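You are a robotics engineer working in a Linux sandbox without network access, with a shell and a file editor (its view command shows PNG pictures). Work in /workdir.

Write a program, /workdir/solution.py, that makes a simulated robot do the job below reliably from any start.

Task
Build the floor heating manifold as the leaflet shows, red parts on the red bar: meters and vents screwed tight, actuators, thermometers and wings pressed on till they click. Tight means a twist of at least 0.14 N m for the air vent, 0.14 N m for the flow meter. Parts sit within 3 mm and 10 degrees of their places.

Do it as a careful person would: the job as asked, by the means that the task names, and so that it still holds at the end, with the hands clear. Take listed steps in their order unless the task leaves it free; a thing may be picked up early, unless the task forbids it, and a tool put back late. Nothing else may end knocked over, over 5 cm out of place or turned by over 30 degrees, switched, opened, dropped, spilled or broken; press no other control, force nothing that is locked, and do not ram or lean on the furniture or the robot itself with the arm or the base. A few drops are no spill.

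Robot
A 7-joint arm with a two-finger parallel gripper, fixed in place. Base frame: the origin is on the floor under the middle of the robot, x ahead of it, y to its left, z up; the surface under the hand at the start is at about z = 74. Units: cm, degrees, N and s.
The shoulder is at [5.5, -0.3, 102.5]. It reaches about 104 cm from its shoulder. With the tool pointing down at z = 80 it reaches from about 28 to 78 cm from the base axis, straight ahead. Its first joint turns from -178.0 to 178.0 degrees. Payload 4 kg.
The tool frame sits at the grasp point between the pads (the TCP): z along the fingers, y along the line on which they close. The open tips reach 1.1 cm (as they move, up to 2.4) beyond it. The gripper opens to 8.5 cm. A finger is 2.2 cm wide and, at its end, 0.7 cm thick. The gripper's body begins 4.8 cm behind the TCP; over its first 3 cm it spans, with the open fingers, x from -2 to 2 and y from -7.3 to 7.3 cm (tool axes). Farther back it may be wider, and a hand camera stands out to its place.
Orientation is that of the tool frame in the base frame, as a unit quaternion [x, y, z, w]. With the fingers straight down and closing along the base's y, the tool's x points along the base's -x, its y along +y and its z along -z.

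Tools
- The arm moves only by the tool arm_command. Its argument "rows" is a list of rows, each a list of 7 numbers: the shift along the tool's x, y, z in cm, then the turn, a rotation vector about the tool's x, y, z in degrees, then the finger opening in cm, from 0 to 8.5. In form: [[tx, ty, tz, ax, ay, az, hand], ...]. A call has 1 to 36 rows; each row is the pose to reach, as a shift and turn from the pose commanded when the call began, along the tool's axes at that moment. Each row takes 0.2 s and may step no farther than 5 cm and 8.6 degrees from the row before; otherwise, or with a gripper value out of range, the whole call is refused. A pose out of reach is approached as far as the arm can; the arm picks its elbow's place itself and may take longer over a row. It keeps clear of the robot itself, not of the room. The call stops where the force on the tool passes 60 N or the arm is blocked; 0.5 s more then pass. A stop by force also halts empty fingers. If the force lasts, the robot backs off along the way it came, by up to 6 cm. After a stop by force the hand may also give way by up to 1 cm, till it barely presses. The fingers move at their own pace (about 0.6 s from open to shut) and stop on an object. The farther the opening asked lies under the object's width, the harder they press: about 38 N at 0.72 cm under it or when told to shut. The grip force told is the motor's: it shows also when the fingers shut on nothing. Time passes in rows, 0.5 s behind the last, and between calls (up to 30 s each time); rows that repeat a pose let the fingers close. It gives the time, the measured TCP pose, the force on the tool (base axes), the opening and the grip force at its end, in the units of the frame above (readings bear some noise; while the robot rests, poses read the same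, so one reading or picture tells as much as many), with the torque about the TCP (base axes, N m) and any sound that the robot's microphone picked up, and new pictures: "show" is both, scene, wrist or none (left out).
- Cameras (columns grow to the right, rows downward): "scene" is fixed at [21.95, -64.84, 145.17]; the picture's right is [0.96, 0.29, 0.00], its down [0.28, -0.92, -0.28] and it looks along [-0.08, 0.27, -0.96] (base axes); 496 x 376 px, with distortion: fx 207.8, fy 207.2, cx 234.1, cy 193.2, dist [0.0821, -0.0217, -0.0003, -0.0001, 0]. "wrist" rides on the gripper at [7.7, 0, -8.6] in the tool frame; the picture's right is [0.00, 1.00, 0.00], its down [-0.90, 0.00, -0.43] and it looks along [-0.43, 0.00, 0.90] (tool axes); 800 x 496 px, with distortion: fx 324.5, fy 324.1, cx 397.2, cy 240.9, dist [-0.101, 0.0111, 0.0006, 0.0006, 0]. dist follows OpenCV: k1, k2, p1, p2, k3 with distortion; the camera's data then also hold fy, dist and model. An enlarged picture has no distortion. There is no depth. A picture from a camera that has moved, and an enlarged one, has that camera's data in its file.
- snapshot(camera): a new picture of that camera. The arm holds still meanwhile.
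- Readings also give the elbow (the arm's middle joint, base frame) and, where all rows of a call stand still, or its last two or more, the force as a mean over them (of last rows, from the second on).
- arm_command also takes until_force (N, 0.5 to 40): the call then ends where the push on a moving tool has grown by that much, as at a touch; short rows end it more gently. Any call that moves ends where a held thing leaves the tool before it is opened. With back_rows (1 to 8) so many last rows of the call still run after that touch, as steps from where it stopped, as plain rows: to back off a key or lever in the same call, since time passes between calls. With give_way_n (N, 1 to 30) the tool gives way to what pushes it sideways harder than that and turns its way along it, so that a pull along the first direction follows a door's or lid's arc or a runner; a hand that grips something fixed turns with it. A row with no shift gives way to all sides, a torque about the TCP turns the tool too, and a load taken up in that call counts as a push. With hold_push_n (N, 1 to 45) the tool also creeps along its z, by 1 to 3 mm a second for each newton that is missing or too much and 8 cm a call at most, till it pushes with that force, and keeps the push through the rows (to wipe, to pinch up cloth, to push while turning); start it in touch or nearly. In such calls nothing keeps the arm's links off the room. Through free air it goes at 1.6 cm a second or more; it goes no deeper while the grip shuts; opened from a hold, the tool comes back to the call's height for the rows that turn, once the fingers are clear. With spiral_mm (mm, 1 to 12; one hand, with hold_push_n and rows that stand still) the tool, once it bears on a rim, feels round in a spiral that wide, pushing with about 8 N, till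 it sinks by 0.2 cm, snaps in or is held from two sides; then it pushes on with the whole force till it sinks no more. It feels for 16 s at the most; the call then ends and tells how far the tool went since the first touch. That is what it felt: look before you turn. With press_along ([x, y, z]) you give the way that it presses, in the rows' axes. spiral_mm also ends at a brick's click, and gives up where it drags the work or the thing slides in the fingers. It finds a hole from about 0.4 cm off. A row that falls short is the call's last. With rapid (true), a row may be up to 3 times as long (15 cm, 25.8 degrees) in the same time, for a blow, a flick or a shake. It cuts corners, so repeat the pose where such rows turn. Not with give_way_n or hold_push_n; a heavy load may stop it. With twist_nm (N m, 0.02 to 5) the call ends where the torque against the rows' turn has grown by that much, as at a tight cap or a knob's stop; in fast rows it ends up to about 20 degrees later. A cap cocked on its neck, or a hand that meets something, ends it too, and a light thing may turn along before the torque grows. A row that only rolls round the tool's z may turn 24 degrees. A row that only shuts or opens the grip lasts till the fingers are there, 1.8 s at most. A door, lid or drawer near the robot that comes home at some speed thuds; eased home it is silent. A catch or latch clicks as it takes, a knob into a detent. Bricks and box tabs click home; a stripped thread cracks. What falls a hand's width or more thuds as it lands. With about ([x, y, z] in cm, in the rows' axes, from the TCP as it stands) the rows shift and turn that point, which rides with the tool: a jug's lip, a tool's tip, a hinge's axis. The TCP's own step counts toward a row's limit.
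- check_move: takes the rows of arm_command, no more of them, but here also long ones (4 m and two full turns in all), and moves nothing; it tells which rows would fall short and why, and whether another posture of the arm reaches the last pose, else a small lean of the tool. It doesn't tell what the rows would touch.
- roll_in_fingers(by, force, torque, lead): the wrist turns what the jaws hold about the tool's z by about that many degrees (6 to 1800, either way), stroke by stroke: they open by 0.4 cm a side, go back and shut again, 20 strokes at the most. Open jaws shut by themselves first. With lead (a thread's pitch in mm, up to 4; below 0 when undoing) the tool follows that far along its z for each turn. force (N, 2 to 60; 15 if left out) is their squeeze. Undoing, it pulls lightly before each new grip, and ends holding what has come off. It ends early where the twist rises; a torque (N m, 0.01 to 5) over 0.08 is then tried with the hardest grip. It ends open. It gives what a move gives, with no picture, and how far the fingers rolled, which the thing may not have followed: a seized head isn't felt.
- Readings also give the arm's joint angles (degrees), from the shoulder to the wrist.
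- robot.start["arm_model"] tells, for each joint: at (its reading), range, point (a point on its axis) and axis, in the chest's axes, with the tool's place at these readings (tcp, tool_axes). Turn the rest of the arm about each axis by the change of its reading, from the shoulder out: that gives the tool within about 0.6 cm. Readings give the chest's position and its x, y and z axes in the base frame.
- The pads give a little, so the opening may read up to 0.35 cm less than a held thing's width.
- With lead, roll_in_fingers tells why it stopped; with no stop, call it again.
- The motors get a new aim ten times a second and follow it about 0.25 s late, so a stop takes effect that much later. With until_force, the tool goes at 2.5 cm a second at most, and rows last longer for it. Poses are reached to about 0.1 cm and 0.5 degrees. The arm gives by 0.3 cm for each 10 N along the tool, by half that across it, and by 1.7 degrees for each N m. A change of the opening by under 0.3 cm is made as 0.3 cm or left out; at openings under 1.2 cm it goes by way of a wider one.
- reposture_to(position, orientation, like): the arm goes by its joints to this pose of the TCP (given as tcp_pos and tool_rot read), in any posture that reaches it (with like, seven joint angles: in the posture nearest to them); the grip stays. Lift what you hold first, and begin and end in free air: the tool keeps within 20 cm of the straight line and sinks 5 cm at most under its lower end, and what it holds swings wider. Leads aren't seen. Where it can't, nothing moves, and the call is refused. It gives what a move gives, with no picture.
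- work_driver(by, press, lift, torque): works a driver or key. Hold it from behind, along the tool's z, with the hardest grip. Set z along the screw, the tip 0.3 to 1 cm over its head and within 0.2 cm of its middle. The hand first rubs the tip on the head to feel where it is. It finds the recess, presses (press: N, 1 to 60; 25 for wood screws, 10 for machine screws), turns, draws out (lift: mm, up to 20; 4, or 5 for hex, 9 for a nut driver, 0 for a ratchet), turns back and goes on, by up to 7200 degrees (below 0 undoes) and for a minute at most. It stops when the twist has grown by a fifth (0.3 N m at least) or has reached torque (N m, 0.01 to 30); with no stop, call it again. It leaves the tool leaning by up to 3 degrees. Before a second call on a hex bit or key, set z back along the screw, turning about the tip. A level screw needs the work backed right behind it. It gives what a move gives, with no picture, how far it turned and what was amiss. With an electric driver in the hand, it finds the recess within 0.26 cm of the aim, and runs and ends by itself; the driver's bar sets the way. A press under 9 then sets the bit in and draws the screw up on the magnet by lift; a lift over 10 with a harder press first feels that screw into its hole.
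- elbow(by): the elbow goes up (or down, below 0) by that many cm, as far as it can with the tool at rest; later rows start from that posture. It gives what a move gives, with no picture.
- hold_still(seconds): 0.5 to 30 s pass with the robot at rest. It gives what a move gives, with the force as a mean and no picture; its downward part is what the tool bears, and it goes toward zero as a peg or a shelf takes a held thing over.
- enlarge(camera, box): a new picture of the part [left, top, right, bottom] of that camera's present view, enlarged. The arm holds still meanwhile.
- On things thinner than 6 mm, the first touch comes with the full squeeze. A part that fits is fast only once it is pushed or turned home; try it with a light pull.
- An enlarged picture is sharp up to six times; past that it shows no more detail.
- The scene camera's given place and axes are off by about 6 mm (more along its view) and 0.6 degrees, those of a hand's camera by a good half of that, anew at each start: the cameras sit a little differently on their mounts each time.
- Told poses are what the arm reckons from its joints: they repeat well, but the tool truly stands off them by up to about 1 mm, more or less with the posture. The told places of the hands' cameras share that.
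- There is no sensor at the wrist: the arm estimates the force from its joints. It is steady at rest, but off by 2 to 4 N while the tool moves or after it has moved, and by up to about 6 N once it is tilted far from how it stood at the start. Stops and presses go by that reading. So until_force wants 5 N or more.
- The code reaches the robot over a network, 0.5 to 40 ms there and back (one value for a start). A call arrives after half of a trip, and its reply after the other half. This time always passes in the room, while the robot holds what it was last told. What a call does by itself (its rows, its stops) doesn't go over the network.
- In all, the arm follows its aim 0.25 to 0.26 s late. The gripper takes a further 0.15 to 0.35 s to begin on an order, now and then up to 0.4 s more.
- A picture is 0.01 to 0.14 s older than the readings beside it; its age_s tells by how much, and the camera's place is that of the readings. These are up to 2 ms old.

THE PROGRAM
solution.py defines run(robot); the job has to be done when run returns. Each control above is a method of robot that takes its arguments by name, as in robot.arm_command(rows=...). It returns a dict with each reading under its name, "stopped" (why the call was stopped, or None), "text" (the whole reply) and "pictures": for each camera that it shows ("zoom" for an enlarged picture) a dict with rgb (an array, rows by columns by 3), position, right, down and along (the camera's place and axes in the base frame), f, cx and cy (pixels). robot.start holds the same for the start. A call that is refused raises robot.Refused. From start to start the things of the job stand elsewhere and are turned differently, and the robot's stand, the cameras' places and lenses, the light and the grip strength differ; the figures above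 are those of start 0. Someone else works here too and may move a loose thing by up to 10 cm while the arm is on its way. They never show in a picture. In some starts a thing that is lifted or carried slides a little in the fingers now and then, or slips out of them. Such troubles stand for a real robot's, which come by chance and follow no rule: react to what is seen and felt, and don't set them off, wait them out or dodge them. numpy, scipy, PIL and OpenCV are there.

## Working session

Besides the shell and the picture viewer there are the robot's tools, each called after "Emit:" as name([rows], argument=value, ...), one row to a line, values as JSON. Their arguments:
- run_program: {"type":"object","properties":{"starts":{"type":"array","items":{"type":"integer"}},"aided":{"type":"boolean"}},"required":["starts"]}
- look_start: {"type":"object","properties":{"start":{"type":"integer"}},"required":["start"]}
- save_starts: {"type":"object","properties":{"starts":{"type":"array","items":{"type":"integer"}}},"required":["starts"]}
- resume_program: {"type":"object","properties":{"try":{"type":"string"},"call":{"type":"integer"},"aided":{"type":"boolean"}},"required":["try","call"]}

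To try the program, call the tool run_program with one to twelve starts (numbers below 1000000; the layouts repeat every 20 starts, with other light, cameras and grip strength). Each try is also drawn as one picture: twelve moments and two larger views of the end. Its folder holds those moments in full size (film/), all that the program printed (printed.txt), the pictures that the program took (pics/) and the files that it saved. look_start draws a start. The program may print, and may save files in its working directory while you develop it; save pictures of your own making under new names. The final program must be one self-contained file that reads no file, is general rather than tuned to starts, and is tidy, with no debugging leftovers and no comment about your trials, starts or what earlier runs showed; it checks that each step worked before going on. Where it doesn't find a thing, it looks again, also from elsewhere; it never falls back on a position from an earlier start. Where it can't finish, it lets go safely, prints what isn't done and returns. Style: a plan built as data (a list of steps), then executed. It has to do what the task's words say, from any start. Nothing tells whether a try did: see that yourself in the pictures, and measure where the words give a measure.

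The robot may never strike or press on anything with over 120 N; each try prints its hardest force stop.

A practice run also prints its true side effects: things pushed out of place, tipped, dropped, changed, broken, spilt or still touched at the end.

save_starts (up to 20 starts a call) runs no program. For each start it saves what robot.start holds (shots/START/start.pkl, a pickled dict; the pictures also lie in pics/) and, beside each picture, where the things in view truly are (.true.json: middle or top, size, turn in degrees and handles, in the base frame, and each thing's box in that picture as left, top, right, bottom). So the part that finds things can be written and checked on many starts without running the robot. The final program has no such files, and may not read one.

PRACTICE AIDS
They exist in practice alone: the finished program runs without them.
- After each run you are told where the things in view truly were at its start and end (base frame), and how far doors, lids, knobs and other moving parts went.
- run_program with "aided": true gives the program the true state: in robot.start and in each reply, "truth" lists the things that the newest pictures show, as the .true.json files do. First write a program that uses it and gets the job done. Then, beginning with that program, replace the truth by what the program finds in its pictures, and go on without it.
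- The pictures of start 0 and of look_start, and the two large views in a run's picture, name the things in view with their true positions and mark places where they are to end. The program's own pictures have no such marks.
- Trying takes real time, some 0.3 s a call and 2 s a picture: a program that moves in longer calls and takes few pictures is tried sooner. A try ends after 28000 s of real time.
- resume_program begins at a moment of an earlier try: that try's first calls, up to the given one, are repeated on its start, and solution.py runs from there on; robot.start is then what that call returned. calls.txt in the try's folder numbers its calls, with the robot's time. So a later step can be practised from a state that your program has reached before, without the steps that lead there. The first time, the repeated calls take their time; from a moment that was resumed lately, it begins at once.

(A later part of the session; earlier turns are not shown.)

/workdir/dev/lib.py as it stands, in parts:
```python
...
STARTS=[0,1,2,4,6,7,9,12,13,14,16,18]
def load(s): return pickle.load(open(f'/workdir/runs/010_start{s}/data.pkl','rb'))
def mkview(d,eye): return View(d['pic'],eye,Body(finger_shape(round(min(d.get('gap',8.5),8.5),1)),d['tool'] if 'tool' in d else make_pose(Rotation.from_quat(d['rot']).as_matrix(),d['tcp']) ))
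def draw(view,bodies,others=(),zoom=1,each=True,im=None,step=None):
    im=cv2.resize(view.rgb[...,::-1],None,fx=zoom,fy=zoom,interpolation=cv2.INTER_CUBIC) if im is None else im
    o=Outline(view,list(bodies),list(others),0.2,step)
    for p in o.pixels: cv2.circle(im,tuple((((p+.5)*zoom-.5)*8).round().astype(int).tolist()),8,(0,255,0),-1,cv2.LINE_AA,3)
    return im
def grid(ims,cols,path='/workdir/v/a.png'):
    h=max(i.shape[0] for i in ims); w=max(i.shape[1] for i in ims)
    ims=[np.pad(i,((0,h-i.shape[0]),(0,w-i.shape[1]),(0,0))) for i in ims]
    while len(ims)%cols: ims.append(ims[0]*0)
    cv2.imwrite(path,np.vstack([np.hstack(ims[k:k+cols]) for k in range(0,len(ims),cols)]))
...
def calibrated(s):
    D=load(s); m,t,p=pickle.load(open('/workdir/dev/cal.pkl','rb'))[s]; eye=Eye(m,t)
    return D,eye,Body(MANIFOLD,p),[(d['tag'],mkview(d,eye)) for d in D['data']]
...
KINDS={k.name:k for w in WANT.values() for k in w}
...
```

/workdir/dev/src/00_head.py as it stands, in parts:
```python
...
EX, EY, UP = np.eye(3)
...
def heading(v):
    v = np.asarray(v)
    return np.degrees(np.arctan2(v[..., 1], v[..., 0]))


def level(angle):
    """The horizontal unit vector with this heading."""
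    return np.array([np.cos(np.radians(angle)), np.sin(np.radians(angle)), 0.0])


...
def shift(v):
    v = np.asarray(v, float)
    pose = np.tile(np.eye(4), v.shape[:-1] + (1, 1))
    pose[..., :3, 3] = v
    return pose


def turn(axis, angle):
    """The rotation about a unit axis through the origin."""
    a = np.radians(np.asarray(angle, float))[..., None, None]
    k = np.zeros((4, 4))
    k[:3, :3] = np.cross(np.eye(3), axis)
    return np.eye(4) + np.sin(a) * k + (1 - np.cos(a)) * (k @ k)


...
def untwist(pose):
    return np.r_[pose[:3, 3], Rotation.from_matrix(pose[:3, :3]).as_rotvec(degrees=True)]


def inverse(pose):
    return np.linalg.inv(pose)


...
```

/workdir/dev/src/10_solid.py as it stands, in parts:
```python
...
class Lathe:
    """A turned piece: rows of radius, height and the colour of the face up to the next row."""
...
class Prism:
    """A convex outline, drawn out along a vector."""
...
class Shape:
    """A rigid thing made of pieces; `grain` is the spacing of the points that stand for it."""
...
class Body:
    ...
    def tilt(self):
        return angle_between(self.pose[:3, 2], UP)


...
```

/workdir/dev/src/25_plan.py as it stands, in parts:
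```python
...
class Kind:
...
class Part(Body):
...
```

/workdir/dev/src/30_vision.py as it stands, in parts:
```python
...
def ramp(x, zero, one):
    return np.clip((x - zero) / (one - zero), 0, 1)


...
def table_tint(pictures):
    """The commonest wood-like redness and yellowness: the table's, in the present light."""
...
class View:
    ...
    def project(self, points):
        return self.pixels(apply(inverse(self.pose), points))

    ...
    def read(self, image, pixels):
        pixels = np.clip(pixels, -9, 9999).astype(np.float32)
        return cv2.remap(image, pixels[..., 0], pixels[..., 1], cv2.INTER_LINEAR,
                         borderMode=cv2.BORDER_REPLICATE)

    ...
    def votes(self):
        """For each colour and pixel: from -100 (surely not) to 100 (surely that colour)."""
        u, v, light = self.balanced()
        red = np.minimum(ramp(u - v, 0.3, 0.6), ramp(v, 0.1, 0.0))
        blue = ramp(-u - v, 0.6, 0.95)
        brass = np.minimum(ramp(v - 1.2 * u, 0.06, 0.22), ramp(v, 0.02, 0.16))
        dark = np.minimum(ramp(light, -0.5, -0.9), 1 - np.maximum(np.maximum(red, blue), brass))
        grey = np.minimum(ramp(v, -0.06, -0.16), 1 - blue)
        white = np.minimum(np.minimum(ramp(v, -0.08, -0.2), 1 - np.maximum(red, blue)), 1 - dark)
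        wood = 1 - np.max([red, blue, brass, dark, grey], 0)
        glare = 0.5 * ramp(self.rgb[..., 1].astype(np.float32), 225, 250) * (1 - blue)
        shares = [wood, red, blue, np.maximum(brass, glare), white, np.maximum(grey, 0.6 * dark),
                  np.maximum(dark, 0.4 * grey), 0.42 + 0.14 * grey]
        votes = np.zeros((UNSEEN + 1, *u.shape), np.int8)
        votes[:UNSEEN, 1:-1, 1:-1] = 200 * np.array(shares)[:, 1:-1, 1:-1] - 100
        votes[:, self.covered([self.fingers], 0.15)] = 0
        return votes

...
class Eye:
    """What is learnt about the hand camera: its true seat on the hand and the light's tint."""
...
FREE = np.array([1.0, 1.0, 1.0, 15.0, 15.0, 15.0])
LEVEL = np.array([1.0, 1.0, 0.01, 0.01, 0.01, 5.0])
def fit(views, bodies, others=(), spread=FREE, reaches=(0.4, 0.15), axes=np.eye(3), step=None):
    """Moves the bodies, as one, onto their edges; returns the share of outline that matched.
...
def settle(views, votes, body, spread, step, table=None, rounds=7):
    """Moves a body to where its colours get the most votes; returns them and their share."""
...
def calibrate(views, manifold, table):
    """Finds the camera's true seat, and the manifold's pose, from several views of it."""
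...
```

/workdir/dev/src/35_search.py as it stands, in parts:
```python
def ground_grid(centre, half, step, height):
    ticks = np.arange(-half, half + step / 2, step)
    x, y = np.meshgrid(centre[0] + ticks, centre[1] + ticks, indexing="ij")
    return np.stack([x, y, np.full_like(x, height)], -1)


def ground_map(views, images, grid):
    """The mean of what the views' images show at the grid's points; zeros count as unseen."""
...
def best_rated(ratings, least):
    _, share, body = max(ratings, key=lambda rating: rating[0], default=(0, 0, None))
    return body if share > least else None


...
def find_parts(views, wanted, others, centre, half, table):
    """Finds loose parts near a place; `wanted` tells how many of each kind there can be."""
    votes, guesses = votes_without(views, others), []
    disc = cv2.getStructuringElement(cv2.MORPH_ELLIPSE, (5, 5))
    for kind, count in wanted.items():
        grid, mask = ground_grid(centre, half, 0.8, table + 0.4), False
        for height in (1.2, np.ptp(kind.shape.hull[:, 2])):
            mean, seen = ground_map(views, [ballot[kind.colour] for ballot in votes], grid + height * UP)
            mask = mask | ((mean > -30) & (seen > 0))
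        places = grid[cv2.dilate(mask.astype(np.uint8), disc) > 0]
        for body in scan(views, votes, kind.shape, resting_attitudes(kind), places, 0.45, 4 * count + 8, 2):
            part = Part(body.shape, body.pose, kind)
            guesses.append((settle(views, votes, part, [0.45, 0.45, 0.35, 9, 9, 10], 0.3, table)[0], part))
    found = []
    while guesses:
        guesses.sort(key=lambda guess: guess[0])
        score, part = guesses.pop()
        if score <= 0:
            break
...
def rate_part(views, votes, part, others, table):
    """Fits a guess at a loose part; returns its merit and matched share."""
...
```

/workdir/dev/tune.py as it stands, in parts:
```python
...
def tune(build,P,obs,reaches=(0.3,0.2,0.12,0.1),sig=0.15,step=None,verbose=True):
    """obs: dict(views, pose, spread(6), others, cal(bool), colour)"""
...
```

View /workdir/v/a.png

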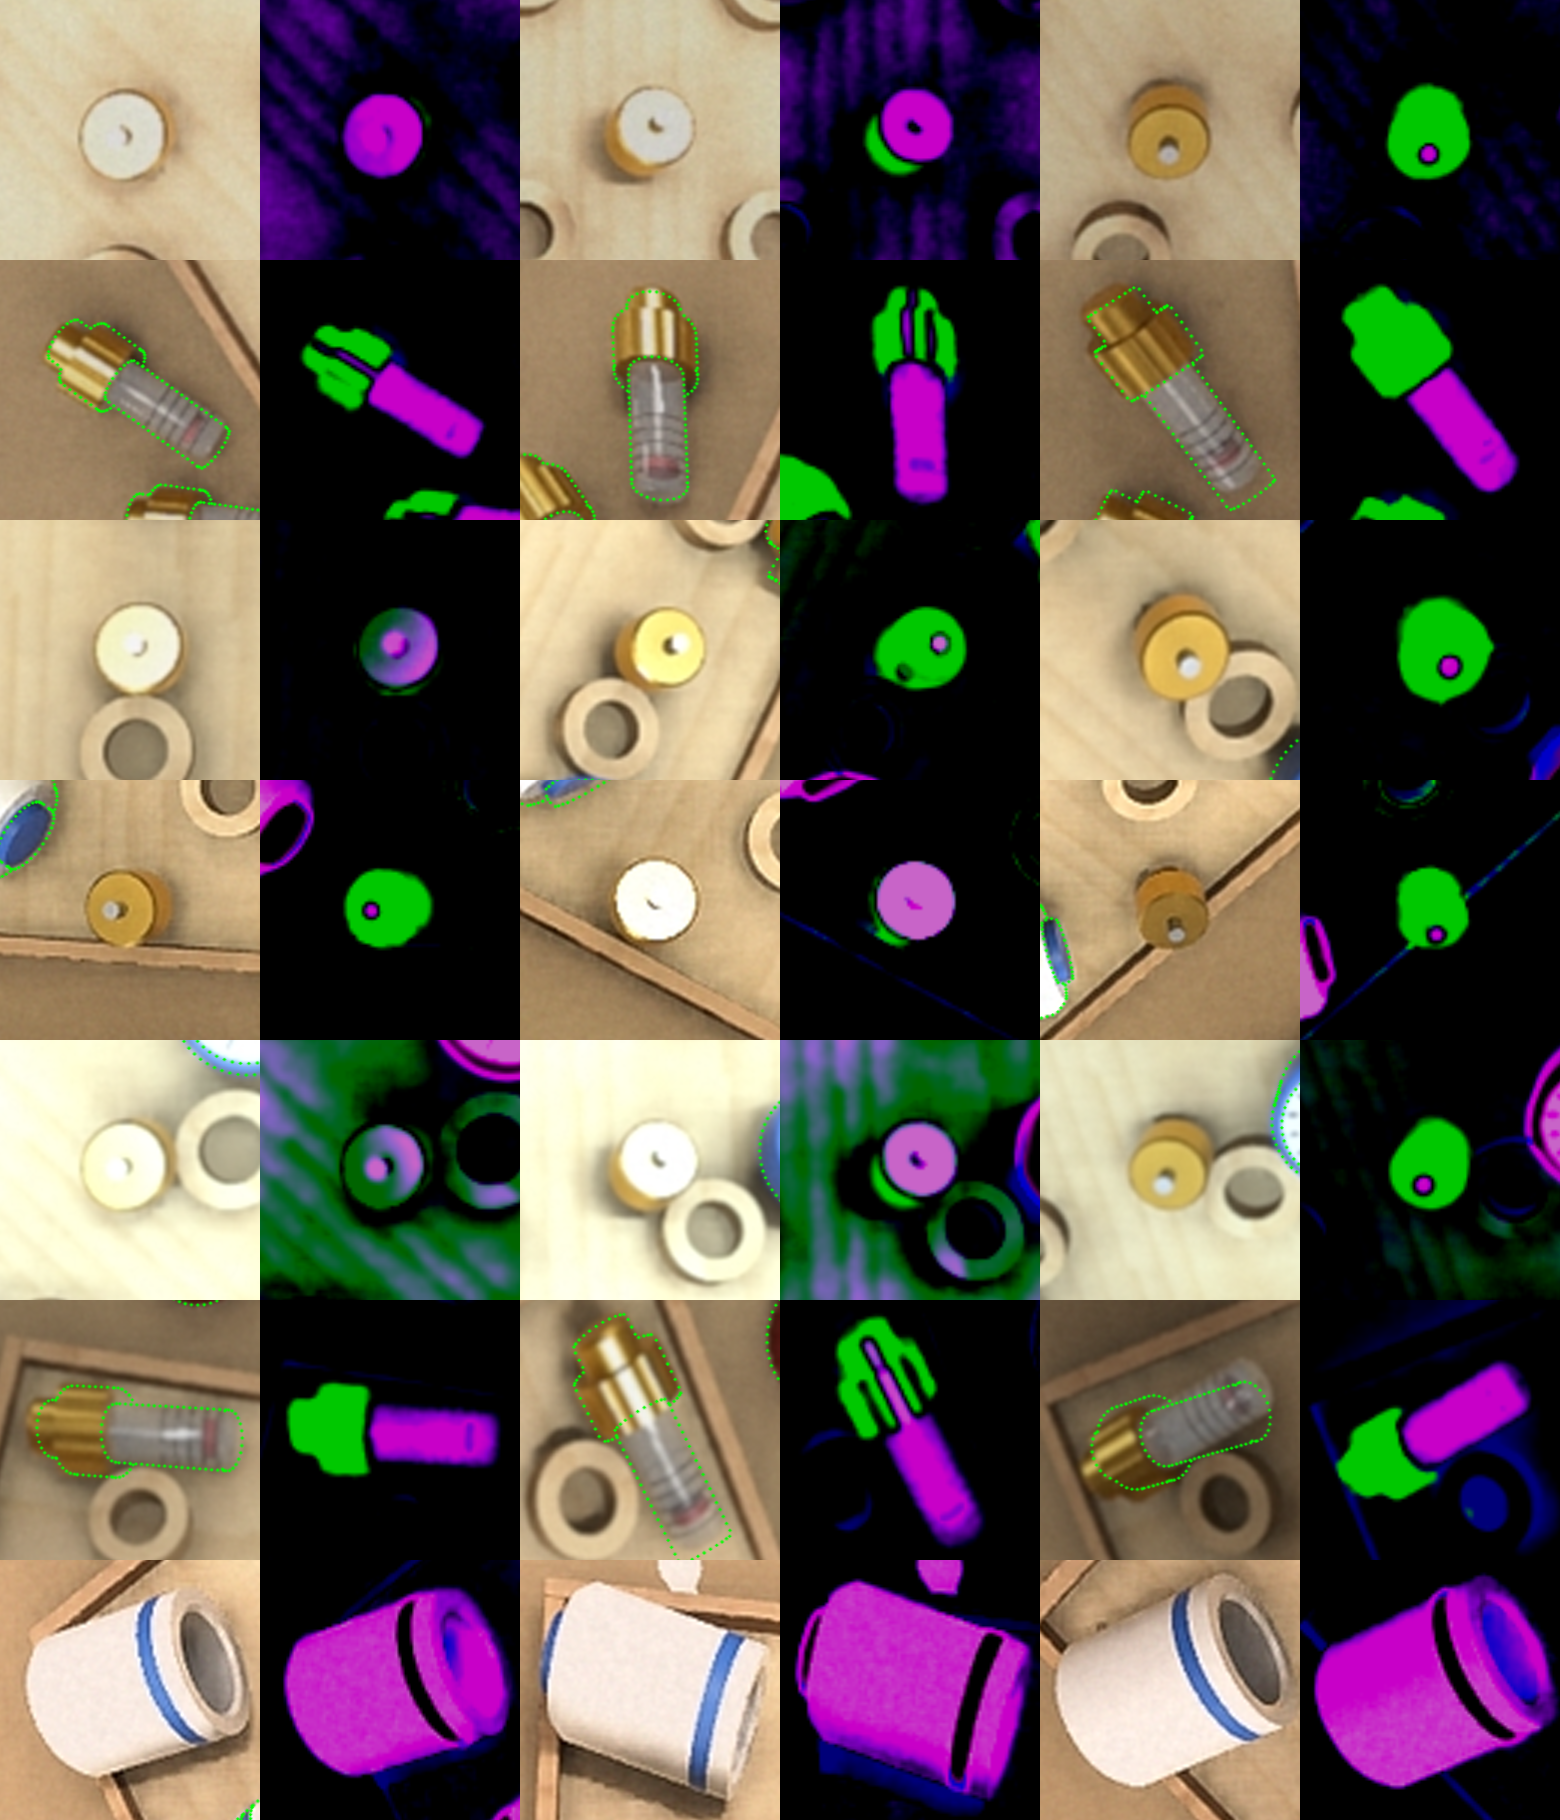

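```bash
cd /workdir; python3 - <<'E'
p='/workdir/dev/src/30_vision.py'; s=open(p).read()
s=s.replace('''        glare = 0.5 * ramp(self.rgb[..., 1].astype(np.float32), 225, 250) * (1 - blue)
        shares = [wood, red, blue, np.maximum(brass, glare), white,''','''        glare = np.minimum(ramp(light, -0.15, 0.05), np.maximum(white, ramp(v - u, 0.06, 0.16)))
        shares = [wood, red, blue, np.maximum(brass, 0.56 * glare), white,''')
open(p,'w').write(s)
p='/workdir/dev/src/35_search.py'; s=open(p).read()
s=s.replace('''        grid, mask = ground_grid(centre, half, 0.8, table + 0.4), False
        for height in (1.2, np.ptp(kind.shape.hull[:, 2])):
            mean, seen = ground_map(views, [ballot[kind.colour] for ballot in votes], grid + height * UP)
            mask = mask | ((mean > -30) & (seen > 0))
''','''        grid, mask = ground_grid(centre, half, 0.8, table + 0.4), False
        patches = [cv2.dilate((ballot[kind.colour] > 40).astype(np.uint8), np.ones((9, 9))) + 1
                   for ballot in votes]
        for height in np.arange(1, np.ptp(kind.shape.hull[:, 2]) + 0.5, 1.5):
            mask = mask | (ground_map(views, patches, grid + height * UP)[0] > 1.3)
''')
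open(p,'w').write(s)
E
cat > dev/t6.py <<'E'
exec(open('/workdir/dev/lib.py').read())
P=pickle.load(open('dev/parts.pkl','rb'))
for s in STARTS:
    D,eye,man,V=calibrated(s); msg=''
    for side,n,pose in P[s]:
        b=Part(KINDS[n].shape,pose,KINDS[n]); T=[t for t in D['truth'] if np.linalg.norm(t['centre']-b.centre)<1.5 and t['name'].split()[-1]==n.split()[-1]]
        if not T or T[0]['tilt']<60 or 'wing' in n: continue
        t=T[0]; p0=shift(t['centre'])@turn(UP,heading(pose[:3,2]))@turn(EY,t['tilt'])@shift(-b.shape.centre); cs=[]
        for v in [v for tg,v in V if tg[0]=='survey' and tg[1]==side]:
            q=Body(b.shape,p0); settle([v],[v.votes],q,[.3,.3,0,0,0,8],.15); sh=fit([v],[q],spread=LEVEL); d=untwist(inverse(p0)@q.pose); cs.append(((q.centre-t['centre'])@level(heading(pose[:3,2])+90)))
        if np.ptp(cs)>.25: msg+=' %s(%d) %s'%(n.split()[-1],t['tilt'],np.array(cs))
    print(s,msg)
E
python3 dev/t6.py
cat > dev/t7.py <<'E'
exec(open('/workdir/dev/tune.py').read())
D=pickle.load(open('runs/005_start5/data.pkl','rb')); eye=Eye(np.eye(4),table_tint([d['pic'] for d in D['data'][:7]]))
man=Body(MANIFOLD,shift([53.32,-9.76,74])@turn(UP,-88.26)); print(calibrate([mkview(d,eye) for d in D['data'][:7]],man,74),man.pose[:3,3],untwist(eye.mount))
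ims=[]
for d in D['data'][7:]:
    t=d['tag'][3]; k=[k for k in KINDS.values() if k.name.split()[-1]==t['name'].split()[-1]][-1 if 'wing' in t['name'] else 0]; v=mkview(d,eye)
    F=find_parts([v],{k:1},[],t['centre'],2,74) if t['tilt']>5 else [Part(k.shape,shift([*t['centre'][:2],t['foot_top_z'][0]]),k)]
    sh=fit([v],F,spread=LEVEL if t['tilt']<5 else FREE); print(k.name,'%.2f'%sh,F[0].centre-t['centre'],F[0].tilt.round())
    ims.append(draw(v,F,step=.08)[:,150:650])
grid([cv2.resize(i,None,fx=.8,fy=.8,interpolation=cv2.INTER_AREA) for i in ims],5)
E
python3 dev/t7.py
```

```text
0 
1 
2 
4 
6 
7 
9 
12 
13 
14 
16  actuator(90) [ 0.2   0.18 -0.24] actuator(90) [ 0.05  0.02 -0.37]
18 Traceback (most recent call last):
  File "/workdir/dev/t7.py", line 3, in <module>
    man=Body(MANIFOLD,shift([53.32,-9.76,74])@turn(UP,-88.26)); print(calibrate([mkview(d,eye) for d in D['data'][:7]],man,74),man.pose[:3,3],untwist(eye.mount))
                                                                                 ~~~~~~^^^^^^^
  File "<string>", line 7, in mkview
  File "scipy/spatial/transform/_rotation.pyx", line 1012, in scipy.spatial.transform._rotation.Rotation.from_quat
  File "scipy/spatial/transform/_rotation.pyx", line 850, in scipy.spatial.transform._rotation.Rotation.__init__
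ValueError: Expected `quat` to have shape (4,) or (N, 4), got ().
```

View /workdir/v/a.png

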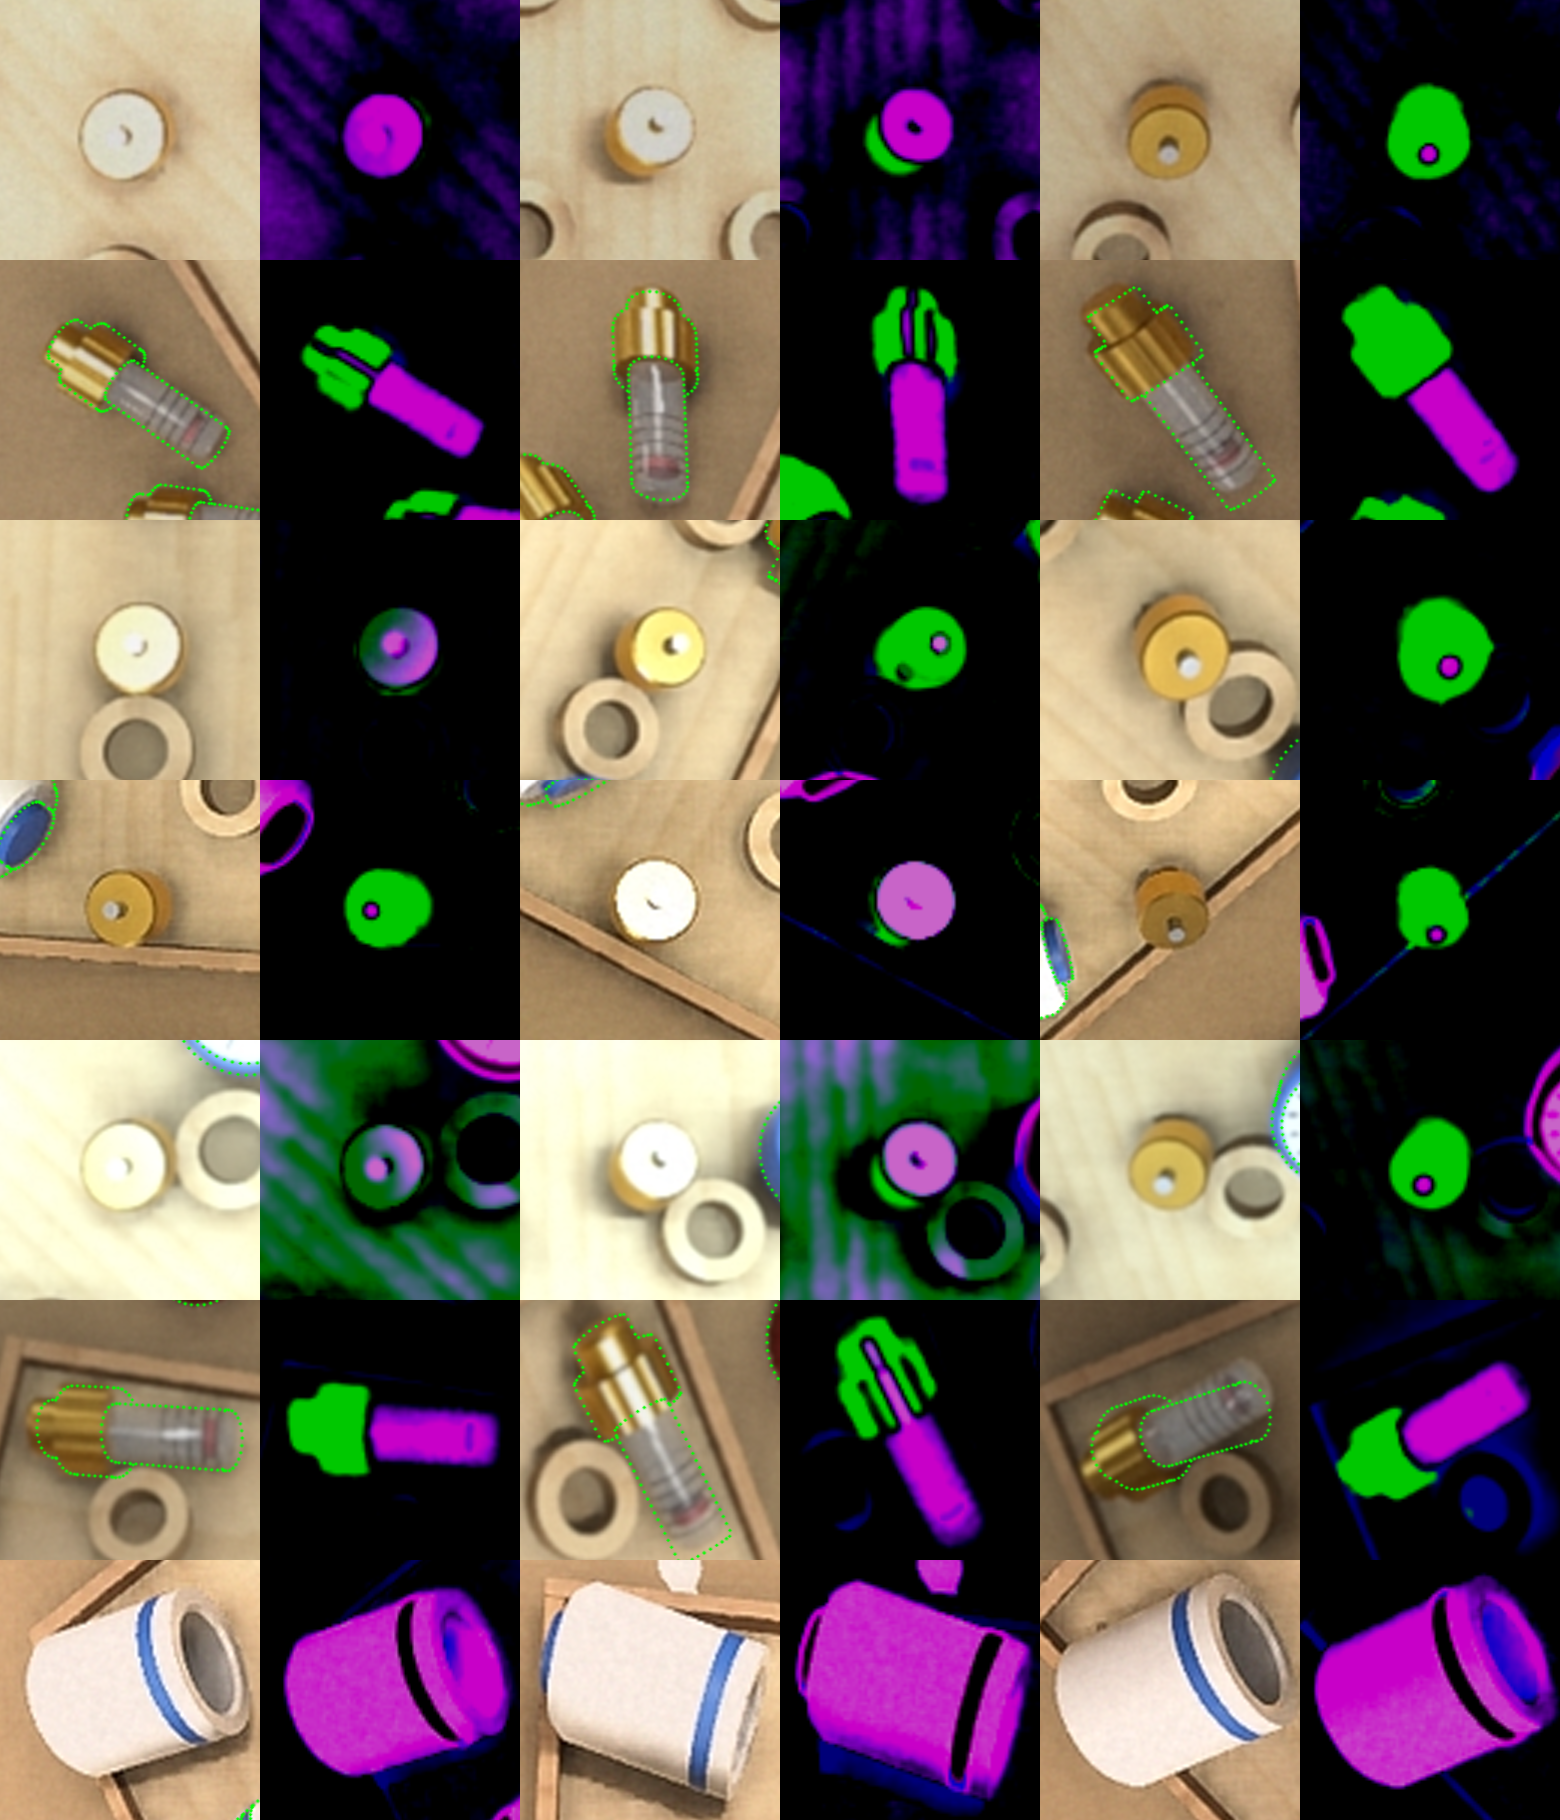

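```bash
cd /workdir; sed -i "s/^man=Body(MANIFOLD,shift(\[53.32/for d in D['data']: d['tool']=make_pose(np.array([d['pic']['right'],d['pic']['down'],d['pic']['along']]).T,d['pic']['position'])@inverse(make_pose(np.array([[0, 1, 0], [-.9026, 0, -.4305], [-.4305, 0, .9026]]).T, [7.7, 0, -8.6]))\n&/" dev/t7.py; python3 dev/t7.py && echo drawn
```

```text
0.9289041095890411 [53.32 -9.77 74.02] [-0.24  0.06  0.55 -0.2   0.29  0.02]
flow meter 0.70 [ 0.05  0.06 -0.05] 0.0
flow meter 0.69 [ 0.06  0.07 -0.05] 0.0
air vent 0.84 [ 0.04 -0.04  0.05] 0.0
air vent 0.91 [0.01 0.07 0.05] 0.0
actuator 0.79 [ 0.02 -0.01  0.  ] 0.0
actuator 0.76 [-0.03 -0.04  0.  ] 0.0
valve insert 0.77 [-0.08  0.    0.05] 0.0
red thermometer 0.82 [ 0.12  0.02 -0.02] 0.0
red thermometer 0.83 [ 0.04 -0.07 -0.02] 0.0
locking ring 0.78 [ 0.05 -0.02  0.05] 0.0
locking ring 0.95 [0.03 0.03 0.05] 0.0
blue wing 0.51 [-1.   -0.05  0.85] 30.0
actuator 0.76 [-0.2  -0.05  0.05] 93.0
drawn
```

```bash
cd /workdir; cat > dev/t8.py <<'E'
exec(open('/workdir/dev/t7.py').read().split('ims=[]')[0])
O={k:[] for k in ('meter','vent','actuator','insert','thermometer','ring','wing')}; close={}
for d in D['data'][7:]:
    t=d['tag'][3]; n=t['name'].split()[-1]
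    if t['tilt']<5: close.setdefault((n,tuple(t['centre'])),[]).append(mkview(d,eye))
    elif n=='wing': wv=mkview(d,eye); wt=t
for (n,c),vs in close.items(): O[n].append(dict(views=vs,pose=shift([c[0],c[1],74.6]),spread=[.3,.3,.05,1e-3,1e-3,1e-3],z=74.6,colour=RED))
P=pickle.load(open('dev/parts.pkl','rb'))
for s in STARTS[:9]:
    D,eye,man,V=calibrated(s); F=[Part(KINDS[n].shape,p,KINDS[n]) for _,n,p in P[s]]
    for (side,n,pose),b in zip(P[s],F):
        T=[t for t in D['truth'] if np.linalg.norm(t['centre']-b.centre)<.3 and t['name'].split()[-1]==n.split()[-1] and abs(t['tilt']-b.tilt)<4]
        if T or n=='red wing': O[n.split()[-1]].append(dict(views=[v for tg,v in V if tg[0]=='survey' and tg[1]==side],pose=pose,spread=[.3,.3,.3,3,3,3],colour=b.kind.colour,others=[q for q in F if q is not b and np.linalg.norm(q.centre-b.centre)<8]))
B={}
B['meter']=(lambda p,c:Shape([Lathe([(0,0,BRASS),(p['r0'],0,BRASS),(p['r0'],p['z0'],BRASS),(p['R'],p['z0'],BRASS),(p['R'],p['z1'],BRASS),(p['g'],p['z1'],GLASS),(p['g'],p['z2'],GLASS),(p['g2'],6.1,GLASS),(0,6.1)])]),dict(r0=.8,z0=.8,R=1.22,z1=2.3,g=.8,z2=5.9,g2=.6))
B['vent']=(lambda p,c:Shape([Lathe([(0,0,BRASS),(p['r0'],0,BRASS),(p['r0'],p['z0'],BRASS),(p['r1'],p['z0'],BRASS),(p['R'],p['z1'],BRASS),(p['R2'],p['z2'],BRASS),(p['r3'],p['z3'],BRASS),(p['c'],p['z3'],DARK),(p['c'],p['H'],DARK),(0,p['H'])])]),dict(r0=.8,z0=.9,r1=1.3,R=1.6,z1=1.2,R2=1.61,z2=4.4,r3=1.3,z3=4.85,c=.5,H=5.7))
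B['actuator']=(lambda p,c:Shape([Lathe([(0,1.6,GLASS),(p['h'],1.6,GLASS),(p['h'],0,WHITE),(p['R'],0,WHITE),(p['R'],p['b0'],BLUE),(p['R'],p['b1'],WHITE),(p['R'],p['z1'],WHITE),(p['r2'],p['z2'],WHITE),(p['c'],p['z2'],BLUE),(p['c'],5.6,BLUE),(0,5.6)])]),dict(h=1.4,R=2,b0=.5,b1=.9,z1=4.8,r2=1.7,z2=5.2,c=1.08))
B['insert']=(lambda p,c:Shape([Lathe([(0,0,BRASS),(p['r0'],0,BRASS),(p['r0'],p['z0'],BRASS),(p['R'],p['z0'],BRASS),(p['R'],p['z1'],BRASS),(p['R']-.1,p['z1']+.1,BRASS),(p['p'],p['z1']+.1,STEEL),(p['p'],2.9,STEEL),(0,2.9)])]),dict(r0=.8,z0=.8,R=1.15,z1=2.15,p=.25))
B['thermometer']=(lambda p,c:Shape([Lathe([(0,0,STEEL),(p['r0'],0,STEEL),(p['r0'],p['z0'],c),(p['R'],p['z0'],c),(p['R'],p['z1'],c),(p['r2'],2.76,c),(p['d'],2.76,WHITE),(0,2.76)])]),dict(r0=.8,z0=1.1,R=2,z1=2.6,r2=1.85,d=1.72))
B['ring']=(lambda p,c:Shape([Lathe([(p['r'],0,RED),(p['R'],0,RED),(p['R'],p['H'],RED),(p['r'],p['H'],RED),(p['r'],0)])]),dict(r=.86,R=1.47,H=1.3))
def wing(p,c):
    plate=[(0.8,p['a']),(p['bx'],p['bz']),(p['tx'],p['tz']),(p['ux'],p['uz']),(p['vx'],p['vz']),(0.8,p['w'])]
    hub=Lathe([(0.4,0.7,c),(0.4,0,c),(p['R'],0,c),(p['R'],p['H'],c),(p['s'],p['H'],STEEL),(p['s'],p['H2'],STEEL),(0,p['H2'])])
    return Shape([hub]+[Prism([(sd*x,-p['t'],z) for x,z in plate],2*p['t']*EY,c) for sd in (1,-1)],0.12)
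B['wing']=(wing,dict(a=.45,bx=2.3,bz=.9,tx=2.7,tz=1.6,ux=2.6,uz=2.2,vx=1.7,vz=2.25,w=1.45,R=.95,H=1.55,s=.4,H2=1.7,t=.25))
for n in sys.argv[1:]:
    print(n,end=': '); Pn=tune(*B[n],O[n][:22],reaches=(.25,.2,.15,.12,.1),sig=.1)
    if n=='wing':
        S=wing(Pn,BLUE); k=Kind('w',S,BLUE,(95,),(),180); b=Part(S,shift(wt['centre'])@turn(UP,wt['yaw'])@turn(EX,wt['tilt'])@shift(-S.centre),k)
        best=[]
        for y in range(0,360,45):
            q=Part(S,shift(wt['centre'])@turn(UP,y)@turn(EX,wt['tilt'])@shift(-S.centre),k); settle([wv],[wv.votes],q,[.3,.3,.1,8,8,15],.2,74,12); best.append(rate_part([wv],[wv.votes],q,[],74))
        q=best_rated(best,0); O[n]=[dict(views=[wv],pose=q.pose,spread=[.3,.3,.3,3,3,3],colour=BLUE)]+O[n]; Pn=tune(wing,Pn,O[n][:22],reaches=(.15,.12,.1),sig=.1)
        ims=[draw(wv,[Body(wing(Pn,BLUE),O[n][0]['pose'])],step=.06)[100:400,200:600]]
        for ob in O[n][1:8]:
            v=ob['views'][0]; b=Body(wing(Pn,ob['colour']),ob['pose']); u=v.project(b.centre); ims.append(cv2.warpAffine(draw(v,[b],zoom=4),np.array([[1.,0,200-4*u[0]],[0,1,150-4*u[1]]]),(400,300)))
        grid(ims,4)
E
python3 dev/t8.py meter vent actuator insert thermometer ring wing
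```

```text
0.9289041095890411 [53.32 -9.77 74.02] [-0.24  0.06  0.55 -0.2   0.29  0.02]
meter: r0=0.743(6) z0=0.881(9) R=1.221(3) z1=2.238(8) g=0.786(2) z2=5.856(15) g2=0.595(12) | share 0.92 13
vent: r0=0.758(6) z0=0.881(12) r1=1.199(18) R=1.573(3) z1=1.244(11) R2=1.602(3) z2=4.389(13) r3=1.283(9) z3=4.842(8) c=0.485(3) H=5.628(9) | share 0.95 15
actuator: h=1.494(11) R=1.994(1) b0=0.604(5) b1=1.073(4) z1=4.804(9) r2=1.747(6) z2=5.184(6) c=1.058(2) | share 0.92 18
insert: r0=0.691(15) z0=0.843(22) R=1.130(2) z1=2.117(18) p=0.241(3) | share 0.96 17
thermometer: r0=0.738(12) z0=1.234(7) R=1.992(2) z1=2.675(8) r2=1.889(8) d=1.723(1) | share 0.96 17
ring: r=0.844(4) R=1.473(2) H=1.191(12) | share 0.96 19
wing: a=0.323(8) bx=2.478(7) bz=0.895(7) tx=2.694(6) tz=1.709(18) ux=2.512(8) uz=2.293(8) vx=1.622(12) vz=2.309(8) w=1.629(11) R=0.914(4) H=1.584(7) s=0.346(9) H2=1.684(10) t=0.284(5) | share 0.96 15
a=0.321(8) bx=2.489(6) bz=0.900(7) tx=2.696(5) tz=1.766(16) ux=2.496(8) uz=2.301(8) vx=1.612(12) vz=2.305(8) w=1.629(10) R=0.914(4) H=1.579(7) s=0.346(9) H2=1.673(10) t=0.284(4) | share 0.95 16
```

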